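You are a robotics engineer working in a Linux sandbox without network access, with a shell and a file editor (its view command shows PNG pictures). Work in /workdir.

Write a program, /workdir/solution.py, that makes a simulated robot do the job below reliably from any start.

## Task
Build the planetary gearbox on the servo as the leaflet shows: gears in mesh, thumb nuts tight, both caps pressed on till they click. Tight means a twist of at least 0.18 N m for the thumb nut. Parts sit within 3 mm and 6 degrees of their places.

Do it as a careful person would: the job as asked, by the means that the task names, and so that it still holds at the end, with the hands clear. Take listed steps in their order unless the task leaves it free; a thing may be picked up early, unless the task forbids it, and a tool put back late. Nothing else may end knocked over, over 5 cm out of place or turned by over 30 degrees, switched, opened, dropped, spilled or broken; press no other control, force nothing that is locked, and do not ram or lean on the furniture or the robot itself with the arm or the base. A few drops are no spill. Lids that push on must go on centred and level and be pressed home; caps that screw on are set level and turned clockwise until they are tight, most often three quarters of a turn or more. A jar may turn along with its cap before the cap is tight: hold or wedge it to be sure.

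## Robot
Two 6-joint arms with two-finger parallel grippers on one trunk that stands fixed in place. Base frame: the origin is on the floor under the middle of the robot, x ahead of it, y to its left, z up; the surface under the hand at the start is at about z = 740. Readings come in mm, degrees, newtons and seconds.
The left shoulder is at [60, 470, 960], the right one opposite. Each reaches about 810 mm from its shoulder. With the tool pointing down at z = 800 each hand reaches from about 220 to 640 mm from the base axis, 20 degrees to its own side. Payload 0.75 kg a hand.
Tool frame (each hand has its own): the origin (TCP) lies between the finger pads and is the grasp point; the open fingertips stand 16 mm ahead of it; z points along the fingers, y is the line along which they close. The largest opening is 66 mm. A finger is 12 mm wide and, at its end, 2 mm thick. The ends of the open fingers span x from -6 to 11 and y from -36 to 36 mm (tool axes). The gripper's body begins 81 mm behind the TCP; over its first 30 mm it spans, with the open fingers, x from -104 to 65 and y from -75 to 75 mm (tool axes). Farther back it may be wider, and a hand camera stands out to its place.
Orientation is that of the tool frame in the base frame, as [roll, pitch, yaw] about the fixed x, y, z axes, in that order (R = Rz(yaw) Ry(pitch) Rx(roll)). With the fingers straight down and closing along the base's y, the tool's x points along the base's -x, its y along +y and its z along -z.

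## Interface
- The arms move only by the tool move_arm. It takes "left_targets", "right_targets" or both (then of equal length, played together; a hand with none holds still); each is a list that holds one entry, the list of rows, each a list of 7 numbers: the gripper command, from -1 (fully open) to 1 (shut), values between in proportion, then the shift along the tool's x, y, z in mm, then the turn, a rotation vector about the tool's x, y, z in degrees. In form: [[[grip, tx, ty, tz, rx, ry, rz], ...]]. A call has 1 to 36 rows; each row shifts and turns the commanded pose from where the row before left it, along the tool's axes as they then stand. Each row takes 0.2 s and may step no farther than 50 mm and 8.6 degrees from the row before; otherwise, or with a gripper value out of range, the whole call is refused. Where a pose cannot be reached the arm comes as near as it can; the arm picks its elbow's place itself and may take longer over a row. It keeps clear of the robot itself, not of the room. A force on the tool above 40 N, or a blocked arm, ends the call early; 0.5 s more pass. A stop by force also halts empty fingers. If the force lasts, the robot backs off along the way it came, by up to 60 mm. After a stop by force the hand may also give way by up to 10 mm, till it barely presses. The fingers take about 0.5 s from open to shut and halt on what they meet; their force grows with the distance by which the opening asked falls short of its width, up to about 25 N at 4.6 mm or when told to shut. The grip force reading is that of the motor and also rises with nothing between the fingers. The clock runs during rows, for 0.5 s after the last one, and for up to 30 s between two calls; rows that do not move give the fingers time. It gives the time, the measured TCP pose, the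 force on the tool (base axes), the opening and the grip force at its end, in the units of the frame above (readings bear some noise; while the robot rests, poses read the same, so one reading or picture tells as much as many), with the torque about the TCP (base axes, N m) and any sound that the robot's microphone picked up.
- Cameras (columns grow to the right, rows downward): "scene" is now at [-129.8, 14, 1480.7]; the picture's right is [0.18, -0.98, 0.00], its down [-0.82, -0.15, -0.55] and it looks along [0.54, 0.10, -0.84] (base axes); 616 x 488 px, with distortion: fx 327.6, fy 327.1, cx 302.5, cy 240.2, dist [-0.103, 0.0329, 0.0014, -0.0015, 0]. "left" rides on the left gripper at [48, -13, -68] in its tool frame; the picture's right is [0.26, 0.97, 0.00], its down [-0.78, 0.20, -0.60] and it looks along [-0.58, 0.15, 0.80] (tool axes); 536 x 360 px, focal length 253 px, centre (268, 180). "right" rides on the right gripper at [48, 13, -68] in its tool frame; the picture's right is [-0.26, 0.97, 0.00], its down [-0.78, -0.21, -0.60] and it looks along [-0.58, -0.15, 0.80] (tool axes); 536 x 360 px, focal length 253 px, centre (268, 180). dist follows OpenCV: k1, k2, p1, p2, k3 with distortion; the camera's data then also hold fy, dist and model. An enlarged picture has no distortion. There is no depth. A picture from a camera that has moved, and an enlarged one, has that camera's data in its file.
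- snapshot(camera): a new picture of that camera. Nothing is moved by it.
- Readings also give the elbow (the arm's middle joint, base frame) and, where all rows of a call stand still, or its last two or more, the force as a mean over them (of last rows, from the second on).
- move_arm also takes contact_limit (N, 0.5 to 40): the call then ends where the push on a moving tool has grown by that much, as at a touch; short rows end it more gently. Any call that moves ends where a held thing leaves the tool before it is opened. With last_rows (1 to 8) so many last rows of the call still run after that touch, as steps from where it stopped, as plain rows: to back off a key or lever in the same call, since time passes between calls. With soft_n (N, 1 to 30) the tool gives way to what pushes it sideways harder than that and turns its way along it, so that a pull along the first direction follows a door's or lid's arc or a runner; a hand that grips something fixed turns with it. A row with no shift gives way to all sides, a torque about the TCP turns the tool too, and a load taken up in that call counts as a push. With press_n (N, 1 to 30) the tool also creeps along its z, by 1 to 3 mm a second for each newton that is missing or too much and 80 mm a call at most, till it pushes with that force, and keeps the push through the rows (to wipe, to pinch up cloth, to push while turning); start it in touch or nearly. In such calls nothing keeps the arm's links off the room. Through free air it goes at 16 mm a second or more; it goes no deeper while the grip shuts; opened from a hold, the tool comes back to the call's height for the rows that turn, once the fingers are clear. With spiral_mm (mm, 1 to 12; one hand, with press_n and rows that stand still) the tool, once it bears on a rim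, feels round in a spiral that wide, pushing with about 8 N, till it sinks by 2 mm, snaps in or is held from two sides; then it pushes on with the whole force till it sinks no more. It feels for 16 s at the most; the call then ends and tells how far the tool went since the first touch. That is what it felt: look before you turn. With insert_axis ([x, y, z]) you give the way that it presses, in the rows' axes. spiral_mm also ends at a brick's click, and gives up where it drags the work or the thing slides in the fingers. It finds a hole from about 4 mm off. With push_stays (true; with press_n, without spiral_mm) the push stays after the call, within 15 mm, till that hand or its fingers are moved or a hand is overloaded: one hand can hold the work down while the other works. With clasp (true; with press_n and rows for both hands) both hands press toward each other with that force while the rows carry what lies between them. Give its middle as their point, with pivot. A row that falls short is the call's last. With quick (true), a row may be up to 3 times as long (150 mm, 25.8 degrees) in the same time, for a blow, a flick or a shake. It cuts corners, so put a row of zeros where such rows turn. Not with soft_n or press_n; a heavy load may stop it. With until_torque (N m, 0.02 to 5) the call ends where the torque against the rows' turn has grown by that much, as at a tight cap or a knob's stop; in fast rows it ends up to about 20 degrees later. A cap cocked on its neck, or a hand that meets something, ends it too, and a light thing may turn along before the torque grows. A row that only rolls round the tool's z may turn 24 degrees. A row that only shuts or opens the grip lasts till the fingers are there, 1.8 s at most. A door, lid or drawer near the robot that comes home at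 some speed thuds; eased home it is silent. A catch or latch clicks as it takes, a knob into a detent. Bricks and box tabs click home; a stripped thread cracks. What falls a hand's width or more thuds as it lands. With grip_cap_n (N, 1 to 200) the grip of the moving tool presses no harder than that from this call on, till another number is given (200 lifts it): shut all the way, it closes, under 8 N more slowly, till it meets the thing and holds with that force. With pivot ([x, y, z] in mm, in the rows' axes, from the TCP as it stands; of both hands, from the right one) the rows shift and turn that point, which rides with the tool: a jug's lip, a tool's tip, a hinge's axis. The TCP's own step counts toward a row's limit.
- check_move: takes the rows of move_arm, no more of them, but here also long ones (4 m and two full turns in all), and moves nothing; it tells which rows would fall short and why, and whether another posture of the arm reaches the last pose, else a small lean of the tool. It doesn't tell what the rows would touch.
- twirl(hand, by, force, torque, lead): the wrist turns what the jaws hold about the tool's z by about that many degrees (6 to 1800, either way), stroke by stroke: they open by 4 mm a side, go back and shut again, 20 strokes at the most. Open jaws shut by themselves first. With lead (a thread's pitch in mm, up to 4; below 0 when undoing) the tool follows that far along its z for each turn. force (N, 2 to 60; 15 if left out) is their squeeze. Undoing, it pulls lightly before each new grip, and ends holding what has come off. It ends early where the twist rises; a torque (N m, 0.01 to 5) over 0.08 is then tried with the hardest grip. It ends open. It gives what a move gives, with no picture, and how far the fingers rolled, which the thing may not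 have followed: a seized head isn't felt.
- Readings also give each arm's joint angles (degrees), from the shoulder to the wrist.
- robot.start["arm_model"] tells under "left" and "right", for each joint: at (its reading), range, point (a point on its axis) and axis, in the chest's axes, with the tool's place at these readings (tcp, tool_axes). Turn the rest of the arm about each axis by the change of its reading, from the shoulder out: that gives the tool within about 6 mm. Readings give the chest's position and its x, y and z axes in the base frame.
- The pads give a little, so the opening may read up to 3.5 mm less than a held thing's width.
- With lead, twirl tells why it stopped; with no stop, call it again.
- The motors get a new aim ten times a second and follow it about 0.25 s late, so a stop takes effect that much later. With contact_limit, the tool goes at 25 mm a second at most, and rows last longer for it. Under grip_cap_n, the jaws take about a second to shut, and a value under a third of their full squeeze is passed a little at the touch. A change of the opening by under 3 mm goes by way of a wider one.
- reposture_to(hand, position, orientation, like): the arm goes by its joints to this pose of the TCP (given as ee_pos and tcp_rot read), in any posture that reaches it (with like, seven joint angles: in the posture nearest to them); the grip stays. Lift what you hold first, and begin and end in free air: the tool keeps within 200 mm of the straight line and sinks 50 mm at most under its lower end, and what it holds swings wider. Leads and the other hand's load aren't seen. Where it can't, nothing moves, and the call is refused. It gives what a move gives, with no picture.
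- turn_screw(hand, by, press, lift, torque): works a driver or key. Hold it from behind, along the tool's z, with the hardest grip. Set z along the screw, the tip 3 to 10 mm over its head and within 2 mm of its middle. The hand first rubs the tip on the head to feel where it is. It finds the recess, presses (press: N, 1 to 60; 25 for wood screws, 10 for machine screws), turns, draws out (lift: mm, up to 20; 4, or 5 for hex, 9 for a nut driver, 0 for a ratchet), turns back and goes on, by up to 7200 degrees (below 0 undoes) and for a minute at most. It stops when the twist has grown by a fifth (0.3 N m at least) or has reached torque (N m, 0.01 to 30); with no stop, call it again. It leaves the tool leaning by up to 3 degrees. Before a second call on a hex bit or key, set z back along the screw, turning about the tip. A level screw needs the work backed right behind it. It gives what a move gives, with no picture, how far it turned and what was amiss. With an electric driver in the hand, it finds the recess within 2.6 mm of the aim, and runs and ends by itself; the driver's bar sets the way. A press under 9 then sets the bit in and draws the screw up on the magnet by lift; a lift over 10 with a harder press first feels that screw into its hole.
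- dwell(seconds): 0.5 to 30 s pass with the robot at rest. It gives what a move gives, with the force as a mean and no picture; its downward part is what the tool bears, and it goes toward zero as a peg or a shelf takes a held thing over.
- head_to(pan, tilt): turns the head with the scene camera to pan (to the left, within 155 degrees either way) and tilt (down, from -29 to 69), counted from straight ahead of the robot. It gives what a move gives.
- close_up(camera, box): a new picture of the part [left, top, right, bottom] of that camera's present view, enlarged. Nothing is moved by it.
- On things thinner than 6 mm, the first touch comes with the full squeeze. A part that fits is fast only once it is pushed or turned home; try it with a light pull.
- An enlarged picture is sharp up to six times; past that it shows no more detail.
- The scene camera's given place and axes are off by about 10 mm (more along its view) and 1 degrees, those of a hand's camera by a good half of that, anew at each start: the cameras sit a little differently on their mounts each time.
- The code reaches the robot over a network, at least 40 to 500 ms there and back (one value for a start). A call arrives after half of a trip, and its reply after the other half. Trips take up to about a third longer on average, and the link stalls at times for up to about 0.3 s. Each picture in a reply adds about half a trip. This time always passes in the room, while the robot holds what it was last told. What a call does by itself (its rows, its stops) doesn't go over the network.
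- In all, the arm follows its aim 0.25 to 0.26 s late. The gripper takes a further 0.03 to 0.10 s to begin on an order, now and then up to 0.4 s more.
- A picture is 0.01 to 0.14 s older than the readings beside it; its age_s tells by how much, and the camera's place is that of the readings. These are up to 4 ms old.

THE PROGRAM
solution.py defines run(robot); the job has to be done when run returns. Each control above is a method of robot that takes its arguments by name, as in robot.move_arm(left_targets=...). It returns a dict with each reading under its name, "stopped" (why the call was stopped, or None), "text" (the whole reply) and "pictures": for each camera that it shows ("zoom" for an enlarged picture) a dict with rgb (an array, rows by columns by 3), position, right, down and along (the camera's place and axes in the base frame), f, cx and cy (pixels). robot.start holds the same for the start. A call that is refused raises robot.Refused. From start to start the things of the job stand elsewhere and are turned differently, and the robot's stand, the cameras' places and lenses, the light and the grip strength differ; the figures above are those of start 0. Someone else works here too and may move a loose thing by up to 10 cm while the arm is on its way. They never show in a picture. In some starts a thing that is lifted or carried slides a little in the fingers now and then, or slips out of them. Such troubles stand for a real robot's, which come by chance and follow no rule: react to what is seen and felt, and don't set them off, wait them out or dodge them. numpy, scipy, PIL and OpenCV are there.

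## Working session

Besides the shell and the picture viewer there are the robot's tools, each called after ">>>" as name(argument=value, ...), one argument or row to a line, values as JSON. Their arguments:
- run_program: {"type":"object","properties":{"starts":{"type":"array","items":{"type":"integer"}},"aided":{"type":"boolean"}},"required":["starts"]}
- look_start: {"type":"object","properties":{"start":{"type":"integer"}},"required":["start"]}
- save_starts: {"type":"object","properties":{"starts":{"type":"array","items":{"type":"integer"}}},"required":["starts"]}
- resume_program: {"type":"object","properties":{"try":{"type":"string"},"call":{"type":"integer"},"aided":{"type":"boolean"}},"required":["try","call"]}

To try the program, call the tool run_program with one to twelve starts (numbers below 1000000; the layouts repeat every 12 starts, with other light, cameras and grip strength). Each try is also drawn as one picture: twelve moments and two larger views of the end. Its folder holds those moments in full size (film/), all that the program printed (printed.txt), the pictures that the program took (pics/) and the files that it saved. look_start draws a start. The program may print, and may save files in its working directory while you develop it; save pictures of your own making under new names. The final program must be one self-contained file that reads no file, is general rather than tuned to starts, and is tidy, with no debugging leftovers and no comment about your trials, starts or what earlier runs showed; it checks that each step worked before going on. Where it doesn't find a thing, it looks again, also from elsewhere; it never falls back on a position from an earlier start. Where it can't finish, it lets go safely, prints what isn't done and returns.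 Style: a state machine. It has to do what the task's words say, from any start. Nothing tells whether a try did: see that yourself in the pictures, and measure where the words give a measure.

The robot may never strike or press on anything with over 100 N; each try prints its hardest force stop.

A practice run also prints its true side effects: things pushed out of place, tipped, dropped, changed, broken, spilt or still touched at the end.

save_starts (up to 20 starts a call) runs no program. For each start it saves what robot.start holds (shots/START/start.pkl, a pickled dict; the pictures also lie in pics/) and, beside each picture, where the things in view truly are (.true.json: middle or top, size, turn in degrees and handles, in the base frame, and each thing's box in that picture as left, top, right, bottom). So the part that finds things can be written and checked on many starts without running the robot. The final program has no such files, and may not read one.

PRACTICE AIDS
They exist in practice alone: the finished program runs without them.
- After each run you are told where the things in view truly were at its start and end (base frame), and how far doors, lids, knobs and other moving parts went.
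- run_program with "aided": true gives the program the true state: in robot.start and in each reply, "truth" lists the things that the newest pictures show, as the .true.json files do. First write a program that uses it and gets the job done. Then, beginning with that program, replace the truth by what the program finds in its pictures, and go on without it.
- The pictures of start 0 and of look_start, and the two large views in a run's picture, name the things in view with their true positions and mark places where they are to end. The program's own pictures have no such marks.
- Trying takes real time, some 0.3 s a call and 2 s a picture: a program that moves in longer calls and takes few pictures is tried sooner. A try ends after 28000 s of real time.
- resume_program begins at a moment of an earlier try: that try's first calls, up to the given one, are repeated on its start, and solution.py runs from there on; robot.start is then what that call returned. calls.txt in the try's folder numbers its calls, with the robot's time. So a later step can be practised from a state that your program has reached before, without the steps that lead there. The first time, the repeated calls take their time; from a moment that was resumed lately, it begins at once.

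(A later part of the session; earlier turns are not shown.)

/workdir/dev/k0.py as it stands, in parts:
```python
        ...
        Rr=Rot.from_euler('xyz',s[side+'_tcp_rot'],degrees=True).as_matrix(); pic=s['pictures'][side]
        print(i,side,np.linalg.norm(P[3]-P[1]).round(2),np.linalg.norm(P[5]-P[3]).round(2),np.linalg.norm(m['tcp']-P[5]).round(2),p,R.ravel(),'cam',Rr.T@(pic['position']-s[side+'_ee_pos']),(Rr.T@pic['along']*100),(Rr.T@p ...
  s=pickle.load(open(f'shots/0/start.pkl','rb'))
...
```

>>> run_program(
  starts=[0,5,9],
  aided=true,
)

```text
start 0: the program ran to its end; ended at 98 s after 110 calls; force stops 0; side effects: none; picture: runs/004_start0/film.png
truly, at the start (base frame, mm): gearbox servo middle [540.0, 120.0, 794.0], turned -90.0 degrees; ring gear middle [594.0, 287.0, 758.0], turned -74.0 degrees; flanged bush middle [575.0, 384.0, 760.0], turned 61.0 degrees; planet gear middle [661.0, 434.0, 760.0], turned 39.0 degrees; flanged bush middle [401.0, 37.0, 760.0], turned 143.0 degrees; planet gear middle [503.0, 389.0, 760.0], turned -86.0 degrees; flanged bush middle [419.0, 191.0, 760.0], turned 179.0 degrees; planet gear middle [301.0, 177.0, 751.0], turned 35.0 degrees; sun gear middle [331.0, 268.0, 755.0], turned 149.0 degrees; spacer sleeve middle [334.0, -185.0, 755.0], turned -152.0 degrees; spacer sleeve middle [324.0, 46.0, 755.0], turned 76.0 degrees; spacer sleeve middle [405.0, -172.0, 764.0], turned -119.0 degrees; gearbox cover middle [609.0, -134.0, 760.0], turned -93.0 degrees; magnet cap middle [355.0, 209.0, 747.0], turned -4.0 degrees; thumb nut middle [481.0, 308.0, 756.0], turned 139.0 degrees; thumb nut middle [348.0, -45.0, 747.0], turned 89.0 degrees
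truly, at the end (base frame, mm): gearbox servo middle [540.0, 120.0, 794.0], turned -90.0 degrees; ring gear middle [594.0, 287.0, 758.0], turned -74.0 degrees; flanged bush middle [575.0, 384.0, 760.0], turned 61.0 degrees; planet gear middle [661.0, 434.0, 760.0], turned 39.0 degrees; flanged bush middle [401.0, 37.0, 760.0], turned 143.0 degrees; planet gear middle [503.0, 389.0, 760.0], turned -86.0 degrees; flanged bush middle [419.0, 191.0, 760.0], turned 179.0 degrees; planet gear middle [301.0, 177.0, 751.0], turned 35.0 degrees; sun gear middle [331.0, 268.0, 755.0], turned 149.0 degrees; spacer sleeve middle [334.0, -185.0, 755.0], turned -152.0 degrees; spacer sleeve middle [324.0, 46.0, 755.0], turned 76.0 degrees; spacer sleeve middle [405.0, -172.0, 764.0], turned -119.0 degrees; gearbox cover middle [609.0, -134.0, 760.0], turned -93.0 degrees; magnet cap middle [355.0, 209.0, 747.0], turned -4.0 degrees; thumb nut middle [481.0, 308.0, 756.0], turned 139.0 degrees; thumb nut middle [348.0, -45.0, 747.0], turned 89.0 degrees
] q [ 39.5  13.    0.  119.2   0.   58.2   2.5] 
left t 59.7 cmd [233.67 318.56 797.91] err [ 19.43 -12.66  25.39] rot [7.19 7.98 0.15] f [ 2.  -0.8 -0.2] q [ 43.2  -7.2   0.  157.1 -31.1   7.   36.4] 
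left t 62.4 cmd [371.8  211.13 834.06] err [ 15.7  -14.33  -9.06] rot [ 6.87  7.83 -0.3 ] f [-1.3  1.7  0.1] q [40.  32.1  0.  90.4 -0.3 68.   1.9] 
left t 64.8 cmd [322.7  243.51 802.91] err [ 15.   -10.61  -0.41] rot [7.54 8.58 0.44] f [ 2.  -1.  -1.8] q [ 41.8  13.    0.  134.7 -14.8   9.2  18.3] 
left t 67.4 cmd [286.68  81.21 829.06] err [ 15.62 -10.91 -13.56] rot [ 7.16  7.82 -0.15] f [-1.6  2.6  0.1] q [57.6 39.8  0.  78.1  2.9 72.4 -1.8] 
left t 69.9 cmd [251.81 128.58 797.91] err [14.29 -9.38 -7.61] rot [ 8.01  8.28 -0.64] f [ 0.5 -2.  -1.2] q [ 58.2  20.    0.  126.   14.8  10.6 -13.6] 
left t 73.1 cmd [429.99 313.62 830.06] err [ 15.41 -17.12  -8.56] rot [ 6.72  8.34 -0.15] f [-1.9  1.  -0.1] q [25.4 31.8  0.  91.7 -2.7 66.9  5.5] 
left t 75.5 cmd [373.63 330.42 798.91] err [ 16.17 -12.22   1.29] rot [7.08 8.58 0.49] f [ 2.1 -1.  -1.7] q [ 28.1  13.2   0.  135.6 -40.3   9.5  45. ] 
left t 78.4 cmd [507.11 293.32 880.24] err [ 20.89 -21.12 -19.74] rot [ 7.04  8.26 -0.24] f [-4.1  2.8 -0.8] q [24.1 44.7  0.  59.7 -3.  86.   5.4] 
left t 80.8 cmd [429.95 314.94 820.52] err [ 18.75 -13.34 -10.02] rot [7.2  9.41 0.14] f [ 1.7 -1.1 -1.8] q [ 26.4  18.9   0.  121.6 -21.6  17.5  25.9] 
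left t 83.4 cmd [330. 300. 950.] err [ 38.6 -28.4   3.2] rot [ 6.99  8.13 -0.05] f [-2.6  2.2 -0.8] q [33.4 11.6  0.  96.4 -1.3 82.7  1.4] 
right t 85.5 cmd [ 488.8  -176.2   886.55] err [-3.   -0.1   2.85] rot [0.07 0.63 0.4 ] f [-2.1 -1.3  0.6] q [34.6 30.2  0.  79.8 -0.1 60.5  2.8] 
right t 87.7 cmd [ 454.94 -196.92  822.52] err [ 0.46 -0.58 -4.92] rot [-0.09  1.11 -0.53] f [ 1.3  1.5 -1.5] q [ 35.4  23.5   0.  116.1 -17.5   6.8  21.3] 
right t 90.7 cmd [ 233.97 -104.27  833.11] err [ 1.63 -6.73 -3.81] rot [-0.67 -0.2  -0.05] f [-0.4 -0.1 -0.9] q [ 64.4  17.2   0.  115.3  -1.4  38.1   3.3] 
right t 92.5 cmd [ 221.71 -127.38  790.91] err [11.89 13.18 26.79] rot [-12.89   7.07  -0.91] f [3.6 3.  1.7] q [ 64.6  14.8   0.  125.3  -3.4  19.7   6.4] 
right t 94.7 cmd [ 287.35 -103.07  832.11] err [12.65 19.97 12.89] rot [-12.72   6.54   0.04] f [-1.3 -2.3  0.9] q [58.8 31.1  0.  87.1 -1.6 66.1  3.4] 
right t 96.9 cmd [ 272.68 -124.73  789.91] err [ 9.92 12.63 13.49] rot [-13.74   7.52  -0.31] f [ 2.   2.1 -1. ] q [ 59.4  20.5   0.  119.1  -7.2  21.3   9.6] 
142.46982645988464

start 5: the program ran to its end; ended at 76 s after 110 calls; force stops 0; side effects: none; picture: runs/004_start5/film.png
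truly, at the start (base frame, mm): gearbox servo middle [540.0, 120.0, 794.0], turned -90.0 degrees; ring gear middle [607.0, 300.0, 758.0], turned -170.0 degrees; flanged bush middle [639.0, 51.0, 760.0], turned -177.0 degrees; planet gear middle [481.0, 366.0, 760.0], turned 78.0 degrees; flanged bush middle [343.0, 29.0, 751.0], turned 141.0 degrees; planet gear middle [570.0, 397.0, 760.0], turned -90.0 degrees; flanged bush middle [318.0, 300.0, 751.0], turned 136.0 degrees; planet gear middle [461.0, 432.0, 760.0], turned 34.0 degrees; sun gear middle [668.0, 198.0, 764.0], turned 169.0 degrees; spacer sleeve middle [304.0, 58.0, 755.0], turned -135.0 degrees; spacer sleeve middle [308.0, 124.0, 755.0], turned 83.0 degrees; spacer sleeve middle [497.0, -48.0, 764.0], turned -120.0 degrees; gearbox cover middle [595.0, -67.0, 760.0], turned -90.0 degrees; magnet cap middle [332.0, 414.0, 747.0], turned -102.0 degrees; thumb nut middle [428.0, -34.0, 756.0], turned 173.0 degrees; thumb nut middle [346.0, 178.0, 747.0], turned -66.0 degrees
truly, at the end (base frame, mm): gearbox servo middle [552.0, 121.0, 794.0], turned -103.0 degrees; ring gear middle [546.0, 295.0, 758.0], turned 176.0 degrees; flanged bush middle [638.0, 51.0, 760.0], turned -177.0 degrees; planet gear middle [479.0, 365.0, 760.0], turned 78.0 degrees; flanged bush middle [343.0, 29.0, 751.0], turned 141.0 degrees; planet gear middle [568.0, 396.0, 760.0], turned -90.0 degrees; flanged bush middle [318.0, 300.0, 751.0], turned 136.0 degrees; planet gear middle [459.0, 431.0, 760.0], turned 34.0 degrees; sun gear middle [666.0, 198.0, 764.0], turned 169.0 degrees; spacer sleeve middle [304.0, 58.0, 755.0], turned -135.0 degrees; spacer sleeve middle [308.0, 124.0, 755.0], turned 83.0 degrees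; spacer sleeve middle [496.0, -49.0, 764.0], turned -120.0 degrees; gearbox cover middle [594.0, -67.0, 760.0], turned -90.0 degrees; magnet cap middle [332.0, 414.0, 747.0], turned -102.0 degrees; thumb nut middle [427.0, -35.0, 756.0], turned 173.0 degrees; thumb nut middle [346.0, 178.0, 747.0], turned -66.0 degrees
  0.  125.9  -0.9  56.4   4.8] 
left t 46.7 cmd [217.9  344.84 793.91] err [ 15.   -13.94  32.49] rot [6.97 7.49 0.33] f [ 0.7 -2.1 -0.4] q [ 44.4 -13.7   0.  163.1 -44.1   8.9  53.2] 
left t 48.8 cmd [280.76 411.2  821.06] err [ 16.34 -17.5   31.64] rot [ 6.55  7.13 -0.23] f [-1.1  0.4  0.1] q [ 20.7   1.    0.  133.2  -4.4  54.9  11.6] 
left t 50.8 cmd [222.41 418.56 789.91] err [ 22.39 -14.66  42.99] rot [ 7.67 11.05  0.19] f [ 1.9 -0.6  0.5] q [ 32.2 -20.1   0.  165.  -39.5  19.5  54.8] 
left t 53.1 cmd [429.69 365.21 834.06] err [ 20.61 -19.41  -4.76] rot [ 7.54 10.83  0.06] f [-1.1  0.7 -0.2] q [19.4 30.3  0.  93.1 -3.8 69.4  7.2] 
left t 54.8 cmd [371.68 374.84 802.91] err [ 20.42 -13.54   4.09] rot [ 7.59 11.66  0.97] f [ 1.9 -0.4 -1.7] q [ 22.5  10.7   0.  136.3 -33.   14.1  38.9] 
left t 57.0 cmd [519.97 303.81 880.24] err [ 29.03 -22.81 -30.74] rot [ 7.56 11.07  0.02] f [-3.5  1.7  0.6] q [22.2 52.4  0.  47.7 -2.8 93.1  5. ] 
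left t 58.8 cmd [442.21 323.2  820.52] err [ 19.59 -13.3  -17.32] rot [ 7.66 12.12  0.46] f [ 1.8 -1.  -1. ] q [ 24.6  21.8   0.  117.5 -17.3  21.1  21.6] 
left t 60.9 cmd [617.37 206.33 838.06] err [-20.07  25.17 -46.96] rot [4.7  1.96 0.29] f [-8.7  8.   8.2] q [25.1 69.1  0.  24.9 -3.4 89.8  1.4] 
left t 62.8 cmd [561.98 226.11 806.91] err [-11.38  24.19 -35.51] rot [3.68 0.34 2.59] f [ 6.9  1.4 12. ] q [ 26.   37.4   0.  101.  -31.2  10.   32.7] 
left t 65.6 cmd [330. 300. 950.] err [-21.2  -0.4 -40.7] rot [4.61 2.   1.69] f [ 1.6 -1.6 -1. ] q [ 36.   -0.2   0.  120.7  -2.8  64.    6.8] 
right t 67.5 cmd [ 479.42 -120.57  886.55] err [-0.72 -1.43  1.55] rot [0.1  0.2  0.24] f [-2.7 -2.  -0.1] q [39.8 35.5  0.  71.  -0.2 63.7  2.7] 
right t 69.1 cmd [ 447.71 -144.46  822.52] err [ 0.29 -0.74 -7.72] rot [-0.58  1.19 -0.22] f [ 1.2  2.7 -1.4] q [ 40.7  27.2   0.  109.6 -11.4   9.8  14.6] 
right t 71.4 cmd [ 233.97 -104.27  833.11] err [-0.97 -3.33 -5.31] rot [-0.71 -0.07  0.07] f [-0.3 -0.4 -2.5] q [ 64.9  17.7   0.  114.8  -1.4  38.1   3.7] 
right t 72.6 cmd [ 221.71 -127.38  790.91] err [13.49 17.18 30.99] rot [-12.25   6.78  -1.31] f [3.  1.6 5.7] q [ 64.7  14.5   0.  124.8  -3.8  19.9   7.3] 
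right t 74.1 cmd [ 287.35 -103.07  832.11] err [11.85 20.87 12.99] rot [-12.71   6.55  -0.06] f [-1.  -1.9  0.8] q [59.  31.2  0.  87.  -1.6 66.3  3.7] 
right t 75.7 cmd [ 272.68 -124.73  789.91] err [ 8.12 11.53 13.89] rot [-13.71   7.38  -0.26] f [ 1.9  1.8 -2. ] q [ 59.5  20.2   0.  119.5  -7.5  21.1   9.9] 
141.05043125152588

start 9: the program ran to its end; ended at 114 s after 110 calls; force stops 1, the hardest at 40 N; side effects: none; picture: runs/004_start9/film.png
truly, at the start (base frame, mm): gearbox servo middle [540.0, 120.0, 794.0], turned -90.0 degrees; ring gear middle [590.0, 295.0, 758.0], turned -179.0 degrees; flanged bush middle [413.0, 207.0, 760.0], turned -13.0 degrees; planet gear middle [666.0, 424.0, 760.0], turned -166.0 degrees; flanged bush middle [345.0, 212.0, 751.0], turned -106.0 degrees; planet gear middle [559.0, 433.0, 760.0], turned -1.0 degrees; flanged bush middle [650.0, 163.0, 760.0], turned 122.0 degrees; planet gear middle [405.0, 445.0, 757.0], turned -91.0 degrees; sun gear middle [311.0, 277.0, 755.0], turned 99.0 degrees; spacer sleeve middle [391.0, -199.0, 755.0], turned 137.0 degrees; spacer sleeve middle [677.0, 91.0, 764.0], turned 166.0 degrees; spacer sleeve middle [391.0, 5.0, 755.0], turned 15.0 degrees; gearbox cover middle [595.0, -67.0, 760.0], turned -90.0 degrees; magnet cap middle [470.0, 281.0, 756.0], turned -21.0 degrees; thumb nut middle [331.0, 91.0, 747.0], turned -180.0 degrees; thumb nut middle [358.0, -47.0, 747.0], turned 116.0 degrees
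truly, at the end (base frame, mm): gearbox servo middle [595.0, 67.0, 794.0], turned -93.0 degrees; ring gear middle [646.0, 243.0, 758.0], turned -180.0 degrees; flanged bush middle [469.0, 158.0, 760.0], turned -15.0 degrees; planet gear middle [725.0, 371.0, 760.0], turned -167.0 degrees; flanged bush middle [345.0, 212.0, 751.0], turned -106.0 degrees; planet gear middle [603.0, 412.0, 751.0], turned 23.0 degrees; flanged bush middle [704.0, 110.0, 760.0], turned 121.0 degrees; planet gear middle [413.0, 447.0, 751.0], turned -72.0 degrees; sun gear middle [311.0, 277.0, 755.0], turned 99.0 degrees; spacer sleeve middle [391.0, -199.0, 755.0], turned 137.0 degrees; spacer sleeve middle [727.0, 39.0, 764.0], turned 175.0 degrees; spacer sleeve middle [391.0, 5.0, 755.0], turned 15.0 degrees; gearbox cover middle [645.0, -119.0, 760.0], turned -91.0 degrees; magnet cap middle [514.0, 182.0, 756.0], turned -19.0 degrees; thumb nut middle [331.0, 91.0, 747.0], turned -180.0 degrees; thumb nut middle [358.0, -47.0, 747.0], turned 116.0 degrees
33.5  14.    6.8 -13. ] 
left t 72.2 cmd [419.46 289.9  830.06] err [ 15.94 -14.2   -7.16] rot [ 6.97  8.24 -0.12] f [-1.3  0.8  0.4] q [28.4 31.7  0.  91.6 -2.4 67.3  4.6] 
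left t 75.1 cmd [364.31 310.31 798.91] err [16.89 -8.81  1.09] rot [7.42 8.54 0.58] f [ 1.7 -1.4 -1.6] q [ 30.7  13.2   0.  135.6 -35.9   9.3  39.9] 
left t 78.1 cmd [354.56 435.55 831.06] err [ 18.24 -17.05  20.74] rot [ 6.88  8.02 -0.32] f [-2.6 -0.5  0.7] q [ 12.4  11.8   0.  118.3  -5.7  59.4  11.3] 
left t 81.1 cmd [295.75 435.24 799.91] err [ 18.55 -11.94  30.09] rot [6.55 8.12 1.07] f [ 1.6 -0.7 -1.1] q [ 20.   -7.3   0.  156.4 -61.8  14.2  73.5] 
left t 84.7 cmd [503.05 300.34 880.24] err [ 23.65 -16.74 -18.24] rot [7.26 8.15 0.19] f [-2.9  1.8  0.5] q [23.1 43.2  0.  62.2 -3.4 85.   5.6] 
left t 87.5 cmd [425.65 321.1  820.52] err [ 18.45 -12.    -7.82] rot [7.66 9.29 0.64] f [ 1.9 -1.2 -1.5] q [ 26.2  17.8   0.  123.1 -24.5  17.6  29.1] 
left t 90.7 cmd [627.88 105.83 838.06] err [-42.68  66.87 -35.26] rot [ 2.92 -2.95  3.4 ] f [-10.3   9.8  13.6] q [30.9 68.1  0.  24.7 -4.1 86.3  2.9] 
left t 93.2 cmd [575.53 132.64 806.91] err [  2.17  42.06 -10.01] rot [15.74 20.73  5.3 ] f [-3.5  2.1  0.3] q [31.1 54.7  0.  53.1 -4.8 63.4  5.7] stopped in row 3 (left hand): the force on the tool passed its limit at 40 N (the readings are from after the stop); the commanded pose is now the measured one
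left t 97.2 cmd [330. 300. 950.] err [ 67.  -36.   93.7] rot [16.3  21.28  5.72] f [ 2.1  0.1 -0.7] q [ 32.   26.1   0.   60.4  -1.3 120.3   5.2] 
right t 99.5 cmd [ 479.42 -120.57  886.55] err [-1.92 -0.53  1.55] rot [-0.07  0.58  0.16] f [-2.7 -2.7 -0.5] q [39.9 35.6  0.  70.7 -0.2 64.3  2.8] 
right t 102.2 cmd [ 447.71 -144.46  822.52] err [-0.81 -0.44 -6.72] rot [-0.71  1.22  0.02] f [ 2.5  1.8 -1.1] q [ 40.8  27.    0.  109.6 -11.2  10.1  14.2] 
right t 105.6 cmd [ 233.97 -104.27  833.11] err [-2.57 -4.53 -8.11] rot [-1.25  0.21  0.07] f [ 0.1  0.8 -1.8] q [ 65.   18.    0.  114.9  -1.3  38.3   3.8] 
right t 107.8 cmd [ 221.71 -127.38  790.91] err [ 8.29 13.98 23.19] rot [-14.92   7.5   -0.15] f [ 2.3  2.2 -2. ] q [ 65.2  15.7   0.  124.   -3.5  22.1   6.2] 
right t 110.4 cmd [ 287.35 -103.07  832.11] err [10.05 21.37 13.99] rot [-13.79   7.28  -0.04] f [-0.1 -3.4  0.7] q [59.1 31.7  0.  85.9 -1.5 68.   3.7] 
right t 113.0 cmd [ 272.68 -124.73  789.91] err [ 7.22 13.23 15.79] rot [-15.07   8.22   0.06] f [ 1.5  3.4 -1.8] q [ 59.7  20.5   0.  118.   -6.4  23.9   8.7] 
172.42668795585632
```

```bash
cd /workdir; head -1 runs/004_start*/printed.txt; cat > dev/mont.py <<'EOF'
import pickle,cv2,sys,numpy as np
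def mont(ims,n=3,out='/tmp/m.png',scale=1):
    h=max(i.shape[0] for i in ims); w=max(i.shape[1] for i in ims)
    ims=[cv2.copyMakeBorder(i,0,h-i.shape[0],0,w-i.shape[1],cv2.BORDER_CONSTANT) for i in ims]
    while len(ims)%n: ims.append(ims[0]*0)
    m=np.vstack([np.hstack(ims[i:i+n]) for i in range(0,len(ims),n)])
    if scale!=1: m=cv2.resize(m,None,fx=scale,fy=scale,interpolation=cv2.INTER_AREA if scale<1 else cv2.INTER_CUBIC)
    cv2.imwrite(out,m)
def lab(rgb,t):
    im=np.ascontiguousarray(rgb[:,:,::-1]); cv2.putText(im,str(t),(4,14),0,.5,(0,255,255),1); return im
EOF
python3 -c "
import sys;sys.path.insert(0,'dev')
from mont import *
L=pickle.load(open('runs/004_start0/log.pkl','rb'))
mont([lab(e['pic']['rgb'],(i,e['tag'])) for i,e in enumerate(L) if e['tag'] not in('wide','fing','fingz','servo','servoz')],4,scale=.8)
"; cut -c1-150 runs/004_start0/printed.txt | sed -n 13,26p
```

```text
==> runs/004_start0/printed.txt <==
Tue Dec 22 15:09:37 2026

==> runs/004_start5/printed.txt <==
Tue Dec 22 15:09:37 2026

==> runs/004_start9/printed.txt <==
Tue Dec 22 15:09:37 2026
right t 25.4 cmd [ 330. -250.  950.] err [ 1.8  0.  -0.3] rot [-0.11  0.3   0.23] f [-0.3  1.3 -0.1] q [ 38.9   2.2   0.  108.9   0.1  69.2  -0.5] 
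left t 28.4 cmd [475.53 145.19 907.15] err [ 2.07  0.11 -0.05] rot [0.12 0.16 0.1 ] f [-3.5  0.9 -1.6] q [37.8 38.7  0.  60.9  0.  80.6  1.8] 
left t 30.4 cmd [453.05 161.58 878.64] err [ 2.85  1.12 -6.24] rot [0.92 0.94 0.16] f [ 1.5 -1.1 -1.3] q [38.1 24.   0.  95.6 -1.3 41.7  2.9] 
left t 32.4 cmd [439.8  171.24 842.33] err [ 2.3  -0.64 -2.83] rot [0.93 1.55 0.17] f [ 1.8 -1.7 -0.4] q [ 38.8  20.7   0.  117.4 -24.2   4.1  26.4] 
left t 35.4 cmd [479.26  86.8  907.15] err [ 0.14 -0.   -1.25] rot [ 0.71  0.48 -0.4 ] f [-2.8  3.7 -0.7] q [42.5 51.2  0.  38.1 -0.1 91.6 56. ] 
left t 39.4 cmd [517.85 185.58 907.15] err [  0.95  -2.18 -11.45] rot [1.07 1.98 0.12] f [ 5.5 -3.3  0.6] q [ 31.9  44.1   0.   53.4   0.1  84.7 -54.2
left t 41.5 cmd [487.92 194.   886.65] err [ 0.78 -2.   -9.05] rot [ 1.21  1.48 -0.72] f [ 2.7 -2.4 -1.2] q [ 29.6  29.6   0.   83.8  10.3  56.9 -42.1
left t 44.5 cmd [449.87 111.9  886.65] err [ 0.83 -0.6  -0.55] rot [ 0.38  0.76 -0.13] f [-2.5  2.9 -0.2] q [ 46.   32.3   0.   77.6 -10.7  59.8  44.3
left t 47.3 cmd [309.17 232.09 821.06] err [ 1.63 -1.39 -1.46] rot [ 0.94  0.9  -0.3 ] f [ 1.5 -2.  -1.2] q [ 43.7  16.    0.  119.2  -0.1  46.2   1.9
left t 49.8 cmd [262.24 267.53 789.91] err [ 18.16 -10.03  10.79] rot [7.34 8.46 0.15] f [ 1.5 -0.5 -1.2] q [ 44.8   6.2   0.  147.2 -23.6   3.2  26.7
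left t 52.4 cmd [259.38 207.02 825.06] err [ 20.02 -10.02   5.94] rot [7.08 7.76 0.1 ] f [-1.2  1.2  0.3] q [ 50.4  19.9   0.  110.6   1.7  60.   -1. 
left t 54.7 cmd [218.61 249.41 793.91] err [ 21.39 -12.81  18.59] rot [6.68 8.2  0.86] f [ 4.1 -3.3  0.5] q [ 51.7   1.8   0.  149.8  14.3   3.8 -11.5
left t 57.1 cmd [283.4  287.17 829.06] err [ 17.1  -15.77  12.24] rot [ 6.57  7.95 -0.24] f [-1.7  0.9  0.3] q [ 39.5  13.    0.  119.2   0.   58.2   
left t 59.7 cmd [233.67 318.56 797.91] err [ 19.43 -12.66  25.39] rot [7.19 7.98 0.15] f [ 2.  -0.8 -0.2] q [ 43.2  -7.2   0.  157.1 -31.1   7.   36.4
```

View /tmp/m.png

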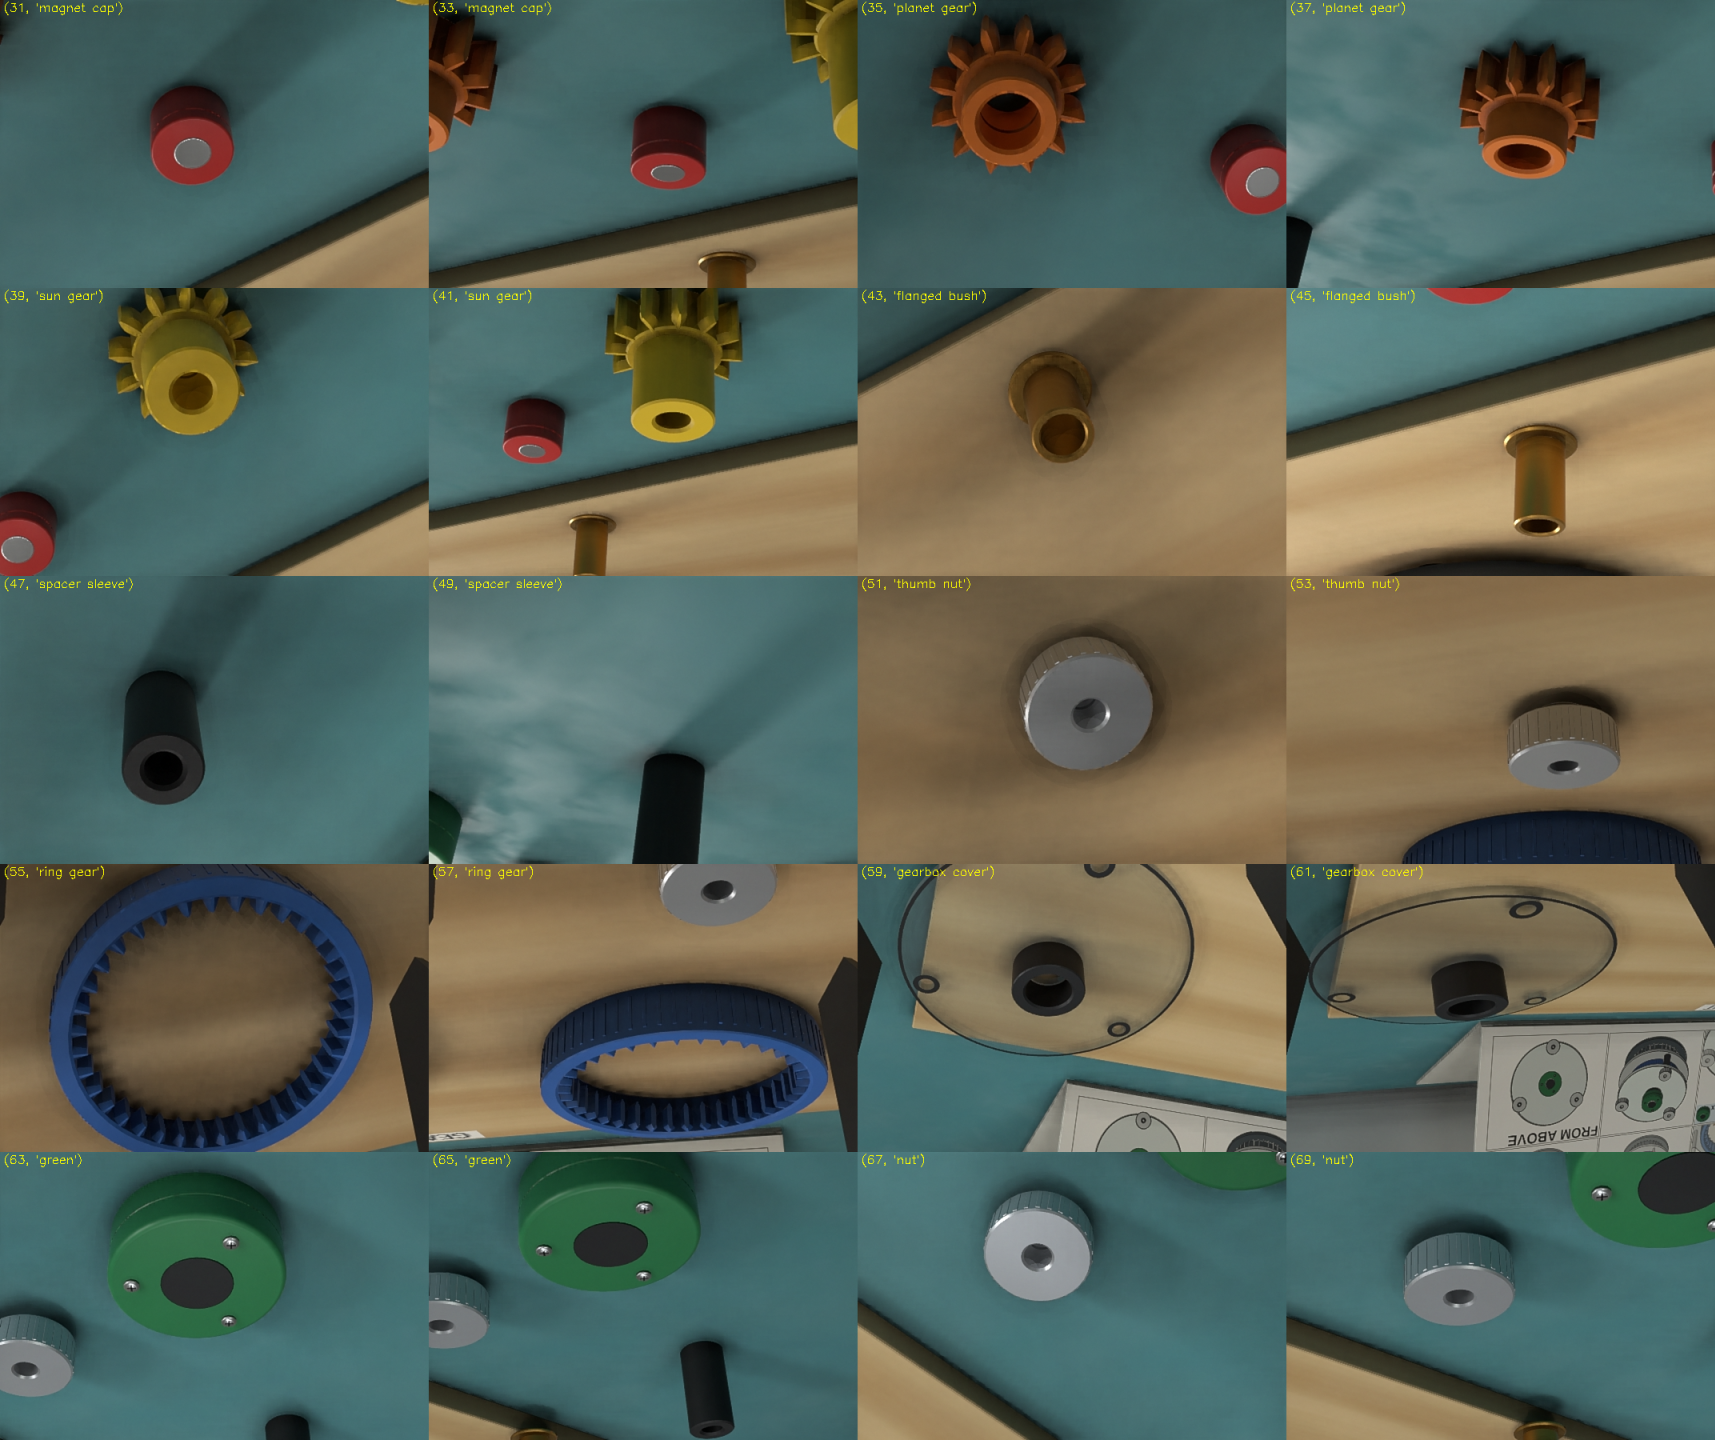

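```bash
cd /workdir
python3 -c "
import sys;sys.path.insert(0,'dev')
from mont import *
L=pickle.load(open('runs/004_start0/log.pkl','rb'))
mont([lab(e['pic']['rgb'],(i,e['tag'])) for i,e in enumerate(L) if e['tag'] in('servoz',) or i in (0,1,2,3,4)],3)
"
```

```text
(no output)
```

View /tmp/m.png

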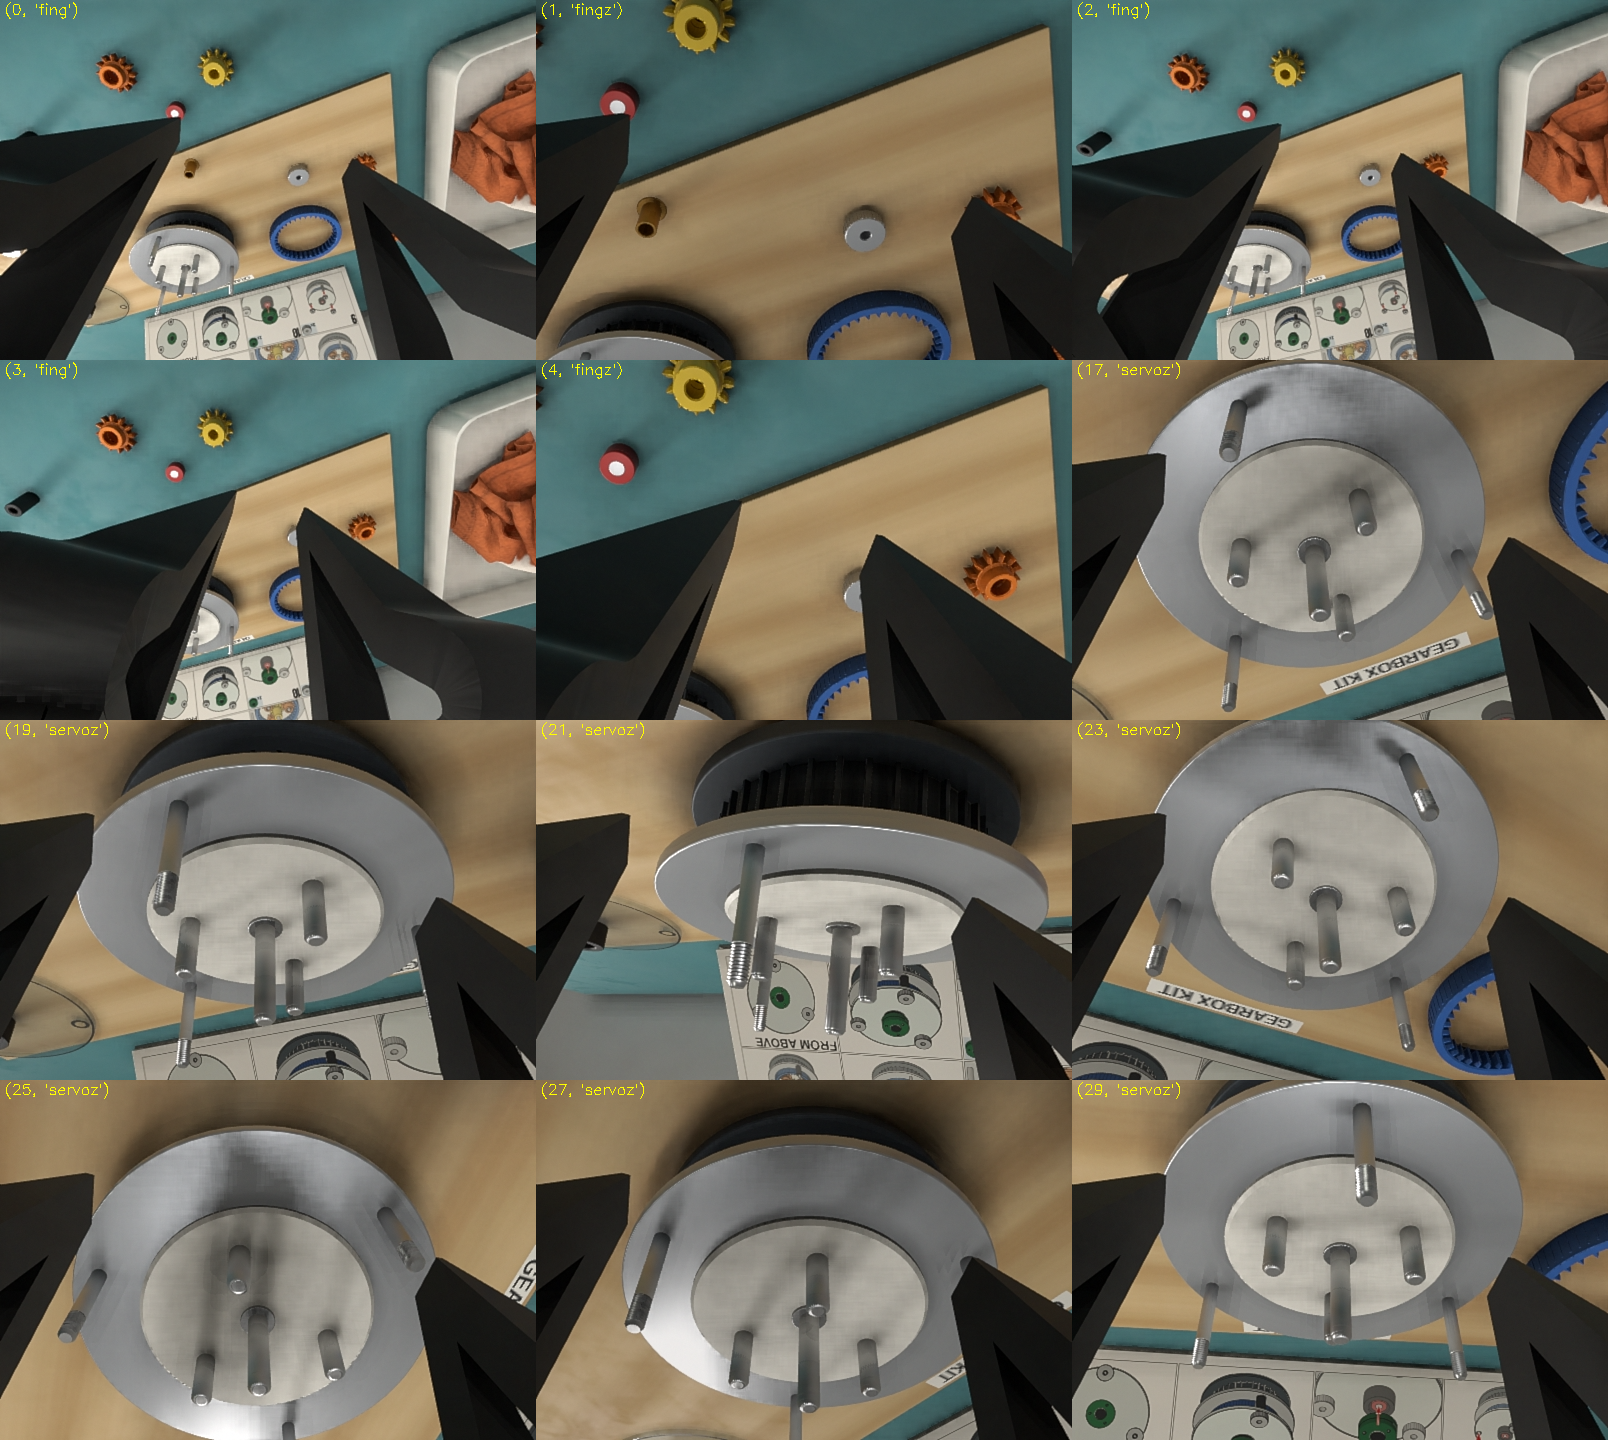

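```bash
cd /workdir; cat > dev/v0.py <<'EOF'
import numpy as np, cv2, pickle, sys
from scipy.spatial.transform import Rotation as Rot
from scipy.optimize import least_squares
sys.path.insert(0,'/workdir/dev')
from mont import *
np.set_printoptions(precision=2,suppress=True,linewidth=200)
def rv(v): return Rot.from_rotvec(v).as_matrix()
def camR(pic):
    M=np.array([pic['right'],pic['down'],pic['along']]).T
    u,_,vt=np.linalg.svd(M); return u@vt
def proj(pic,C,R,P):
    q=(P-C)@R; return q[:,:2]/q[:,2:]*pic['f']+[pic['cx'],pic['cy']]
def hidden(P,eye,solids,m=0.2):
    h=np.zeros(len(P),bool); D=eye-P
    for x,y,r,z0,z1 in solids:
        o=P[:,:2]-[x,y]; a=(D[:,:2]**2).sum(1); b=(o*D[:,:2]).sum(1); c=(o*o).sum(1)-(r-m)**2
        disc=b*b-a*c; s=np.sqrt(np.maximum(disc,0))
        t0,t1=(-b-s)/a,(-b+s)/a
        u0,u1=(z0+m-P[:,2])/D[:,2],(z1-m-P[:,2])/D[:,2]
        lo=np.maximum(np.maximum(t0,np.minimum(u0,u1)),0); hi=np.minimum(t1,np.maximum(u0,u1))
        h|=(disc>0)&(hi>lo)
    return h
def curves(rims,sides,eye,counts=None,step=1.0):
    P=[];T=[];I=[];n_=[]
    for k,(x,y,r,z) in enumerate(rims):
        n=counts[k] if counts else max(16,int(2*np.pi*r/step)); n_.append(n)
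        a=np.arange(n)*2*np.pi/n; c,s=np.cos(a),np.sin(a)
        P.append(np.c_[x+r*c,y+r*s,z+0*a]);T.append(np.c_[-s,c,0*a]);I+=[k]*n
    for k,(x,y,r,z0,z1) in enumerate(sides):
        k+=len(rims); n=counts[k] if counts else max(3,int((z1-z0)/step)); n_.append(n)
        d=eye[:2]-[x,y]; az=np.arctan2(d[1],d[0]); al=np.arccos(min(1,r/np.hypot(*d)))
        for sg in (-1,1):
            z=np.linspace(z0,z1,n+2)[1:-1]
            P.append(np.c_[0*z+x+r*np.cos(az+sg*al),0*z+y+r*np.sin(az+sg*al),z]);T.append(np.tile([0,0,sg*1.],(n,1)));I+=[k]*n
    return np.vstack(P),np.vstack(T),np.array(I),n_
def edges(img,uv,nrm,rng,sig):
    """soft nearest edge along the normals"""
    s=np.arange(-rng-1,rng+1.01,0.5); tg=nrm[:,::-1]*[1,-1]
    prof=0
    for o in (-1.5,0,1.5):
        X=(uv+o*tg)[:,None,:]+s[None,:,None]*nrm[:,None,:]
        prof=prof+cv2.remap(img,X[...,0].astype('f4'),X[...,1].astype('f4'),cv2.INTER_CUBIC,borderMode=cv2.BORDER_REPLICATE)/3
    g=np.linalg.norm(prof[:,2:]-prof[:,:-2],axis=2); s=s[1:-1]
    pk=(g[:,1:-1]>=g[:,:-2])&(g[:,1:-1]>g[:,2:]); den=g[:,:-2]-2*g[:,1:-1]+g[:,2:]
    d=s[1:-1]+0.25*(g[:,:-2]-g[:,2:])/np.where(pk,den,-1)
    w=pk*np.minimum(g[:,1:-1],25)*np.exp(-d**2/2/sig**2); k=w.argmax(1); i=np.arange(len(k))
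    return d[i,k],w[i,k]/25
def prep(pic): return cv2.GaussianBlur(pic['rgb'].astype('f4'),(0,0),0.7)
def draw(pic,uv,sc=2,box=None):
    im=cv2.resize(np.ascontiguousarray(pic['rgb'][:,:,::-1]),None,fx=sc,fy=sc,interpolation=cv2.INTER_CUBIC)
    for u in ((uv+.5)*sc-.5).round().astype(int):
        if 0<=u[0]<im.shape[1] and 0<=u[1]<im.shape[0]: im[u[1],u[0]]=(255,0,255)
    return im
EOF
cat > dev/servo_ba.py <<'EOF'
from v0 import *
L=pickle.load(open('/workdir/runs/004_start0/log.pkl','rb'))
obs={17:dict(t=(247,251),b=(242,188),p240=(165,216),p120=(293,165),p0=(273,272),s180=(156,93),s300=(157,344),s60=(413,252)),
19:dict(t=(265,299),b=(264,207),p240=(185,251),p120=(317,218),p0=(295,290),s180=(164,188),s300=(184,343)),
21:dict(t=(298,311),b=(306,210),p240=(226,256),p120=(353,252),p0=(331,280),s180=(201,264),s300=(224,309)),
23:dict(t=(259,245),b=(254,178),p240=(210,158),p120=(333,207),p0=(224,262),s180=(357,92),s300=(82,248),s60=(338,325)),
25:dict(t=(259,308),b=(257,238),p120=(237,206),p240=(201,319),p0=(335,291),s180=(67,255),s60=(414,180)),
27:dict(t=(273,326),p120=(282,229),p240=(203,302),p0=(335,310),s180=(99,247)),
29:dict(t=(267,256),b=(268,172),p240=(201,190),p120=(342,196),s180=(294,117),s300=(127,283),s60=(388,294))}
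ids=list(obs); O=np.array([540,120,749.])
def pose(i,x): p=L[ids[i]]['pic']; return p['position']-O+x[:3], rv(x[3:]/100)@camR(p)
def pt(k,g):
    if k=='t': return [0,0,g[0]]
    if k=='b': return [0,0,g[1]]
    a=np.radians(int(k[1:]))
    if k[0]=='p': a+=np.radians(g[4]); return [g[2]*np.cos(a),g[2]*np.sin(a),g[3]]
    return [63*np.cos(a),63*np.sin(a),90]
def res(x):
    r=[]
    for i,k in enumerate(ids):
        C,R=pose(i,x[5+6*i:11+6*i]); r.append((proj(L[k]['pic'],C,R,np.array([pt(n,x) for n in obs[k]]))-list(obs[k].values())).ravel())
    return np.concatenate(r)
s=least_squares(res,np.r_[85,45,29,65,0,np.zeros(6*len(ids))]); print(s.x[:5],np.std(s.fun)); X=s.x[5:].reshape(-1,6); print(X)
g=s.x[:5]
names='zp Rc zc Rp rp zpin ang rs zs Rst rst rcol zcol th'.split()
G=np.array([g[1]-5,46,g[1]-1,g[2],4,g[3],g[4],4,g[0],63,3.6,6.5,g[1],7])
def model(G):
    zp,Rc,zc,Rp,rp,zpin,ang,rs,zs,Rst,rst,rcol,zcol,th=G
    pins=[(Rp*np.cos(a),Rp*np.sin(a),rp,zc,zpin) for a in np.radians(ang+np.array([0,120,240]))]+[(0,0,rs,zcol,zs)]
    st=[(Rst*np.cos(a),Rst*np.sin(a),rst,zp,90) for a in np.radians([60,180,300])]
    sol=pins+st+[(0,0,74,zp-th,zp),(0,0,Rc,zp,zc)]
    rims=[(0,0,74,zp),(0,0,Rc,zc),(0,0,rcol,zcol),(0,0,74,zp-th)]+[(p[0],p[1],p[2],p[3]) for p in pins[:3]+st]
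    return rims,[(x,y,r,a+1,b-2) for x,y,r,a,b in pins]+[(x,y,r,a+1,b-14) for x,y,r,a,b in st],sol
imgs=[prep(L[k]['pic']) for k in ids]
x=np.r_[G,X.ravel()]; nG=len(G)
for sig in (10,8,6,4,3,2,2,1.5,1,1,1):
    data=[]
    for i,k in enumerate(ids):
        pic=L[k]['pic'];C,R=pose(i,x[nG+6*i:nG+6*i+6]); rims,sides,sol=model(x[:nG])
        P,T,I,cn=curves(rims,sides,C); uv=proj(pic,C,R,P); t=proj(pic,C,R,P+.01*T)-uv; t/=np.linalg.norm(t,axis=1)[:,None]; n=t[:,::-1]*[1,-1]
        ok=~hidden(P,C,sol)&(uv>3).all(1)&(uv<[532,356]).all(1)
        d,w=edges(imgs[i],uv,n,int(2.5*sig+1),sig); w*=ok*(imgs[i][uv[:,1].astype(int).clip(0,359),uv[:,0].astype(int).clip(0,535)].max(1)>45)
        data.append((cn,uv+d[:,None]*n,n,np.sqrt(w),ok))
    def res2(x):
        r=[];rims,sides,sol=model(x[:nG])
        for i,k in enumerate(ids):
            pic=L[k]['pic'];C,R=pose(i,x[nG+6*i:nG+6*i+6]);cn,e,n,w,ok=data[i]
            r.append(((proj(pic,C,R,curves(rims,sides,C,cn)[0])-e)*n).sum(1)*w)
            gg=[x[8],x[12],x[3],x[5],x[6]]
            r.append(.3*(proj(pic,C,R,np.array([pt(n,gg)*np.array([x[9]/63,x[9]/63,1] if n[0]=='s' else 1) for n in obs[k]]))-list(obs[k].values())).ravel())
        return np.concatenate(r)
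    s=least_squares(res2,x,loss='soft_l1',f_scale=sig/2,max_nfev=4); x=s.x
print(dict(zip(names,x[:nG].round(2).tolist())),np.std(s.fun[s.fun!=0])); print(x[nG:].reshape(-1,6)*[1,1,1,.573,.573,.573])
ims=[]
for i,k in enumerate(ids):
    C,R=pose(i,x[nG+6*i:nG+6*i+6]);rims,sides,sol=model(x[:nG]);P=curves(rims,sides,C,step=.7)[0]
    ims.append(draw(L[k]['pic'],proj(L[k]['pic'],C,R,P[~hidden(P,C,sol)]),2)[:,100:1000])
mont([ims[j] for j in (0,2,3,6)],2)
EOF
cd dev; python3 servo_ba.py
```

```text
[94.07 53.58 29.51 76.13 -0.04] 0.6744533784982392
[[-1.22 -2.14  1.87  7.54 -4.26 -2.56]
 [-0.1  -3.62  0.83  7.32 -2.92 -4.99]
 [-2.51 -4.38  1.1   6.36 -2.04 -7.25]
 [-3.4  -3.9  -2.31  7.14 -4.49 -1.08]
 [ 2.13 -5.7   6.46  9.43 -3.2  -3.1 ]
 [ 0.84 -2.41  1.71  7.48 -2.43 -4.83]
 [-0.79 -3.78  0.46  7.28 -4.35 -3.67]]
{'zp': 47.87, 'Rc': 46.81, 'zc': 51.68, 'Rp': 29.8, 'rp': 3.92, 'zpin': 76.5, 'ang': -0.03, 'rs': 3.91, 'zs': 95.03, 'Rst': 63.56, 'rst': 2.91, 'rcol': 7.14, 'zcol': 54.14, 'th': 0.0} 0.378994827031806
[[ 1.75 -4.16  5.99  5.02 -0.99 -1.36]
 [ 2.98 -4.76  8.04  4.97  0.26 -2.93]
 [-3.66 -3.99 -0.54  3.26 -1.3  -4.03]
 [-1.53 -4.63  0.87  4.06 -1.52 -0.39]
 [ 1.12 -5.91  8.41  5.66 -1.69 -1.2 ]
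 [ 3.18 -6.68 10.13  6.46 -0.01 -2.69]
 [ 3.2  -3.75  6.66  3.83 -0.53 -1.98]]
```

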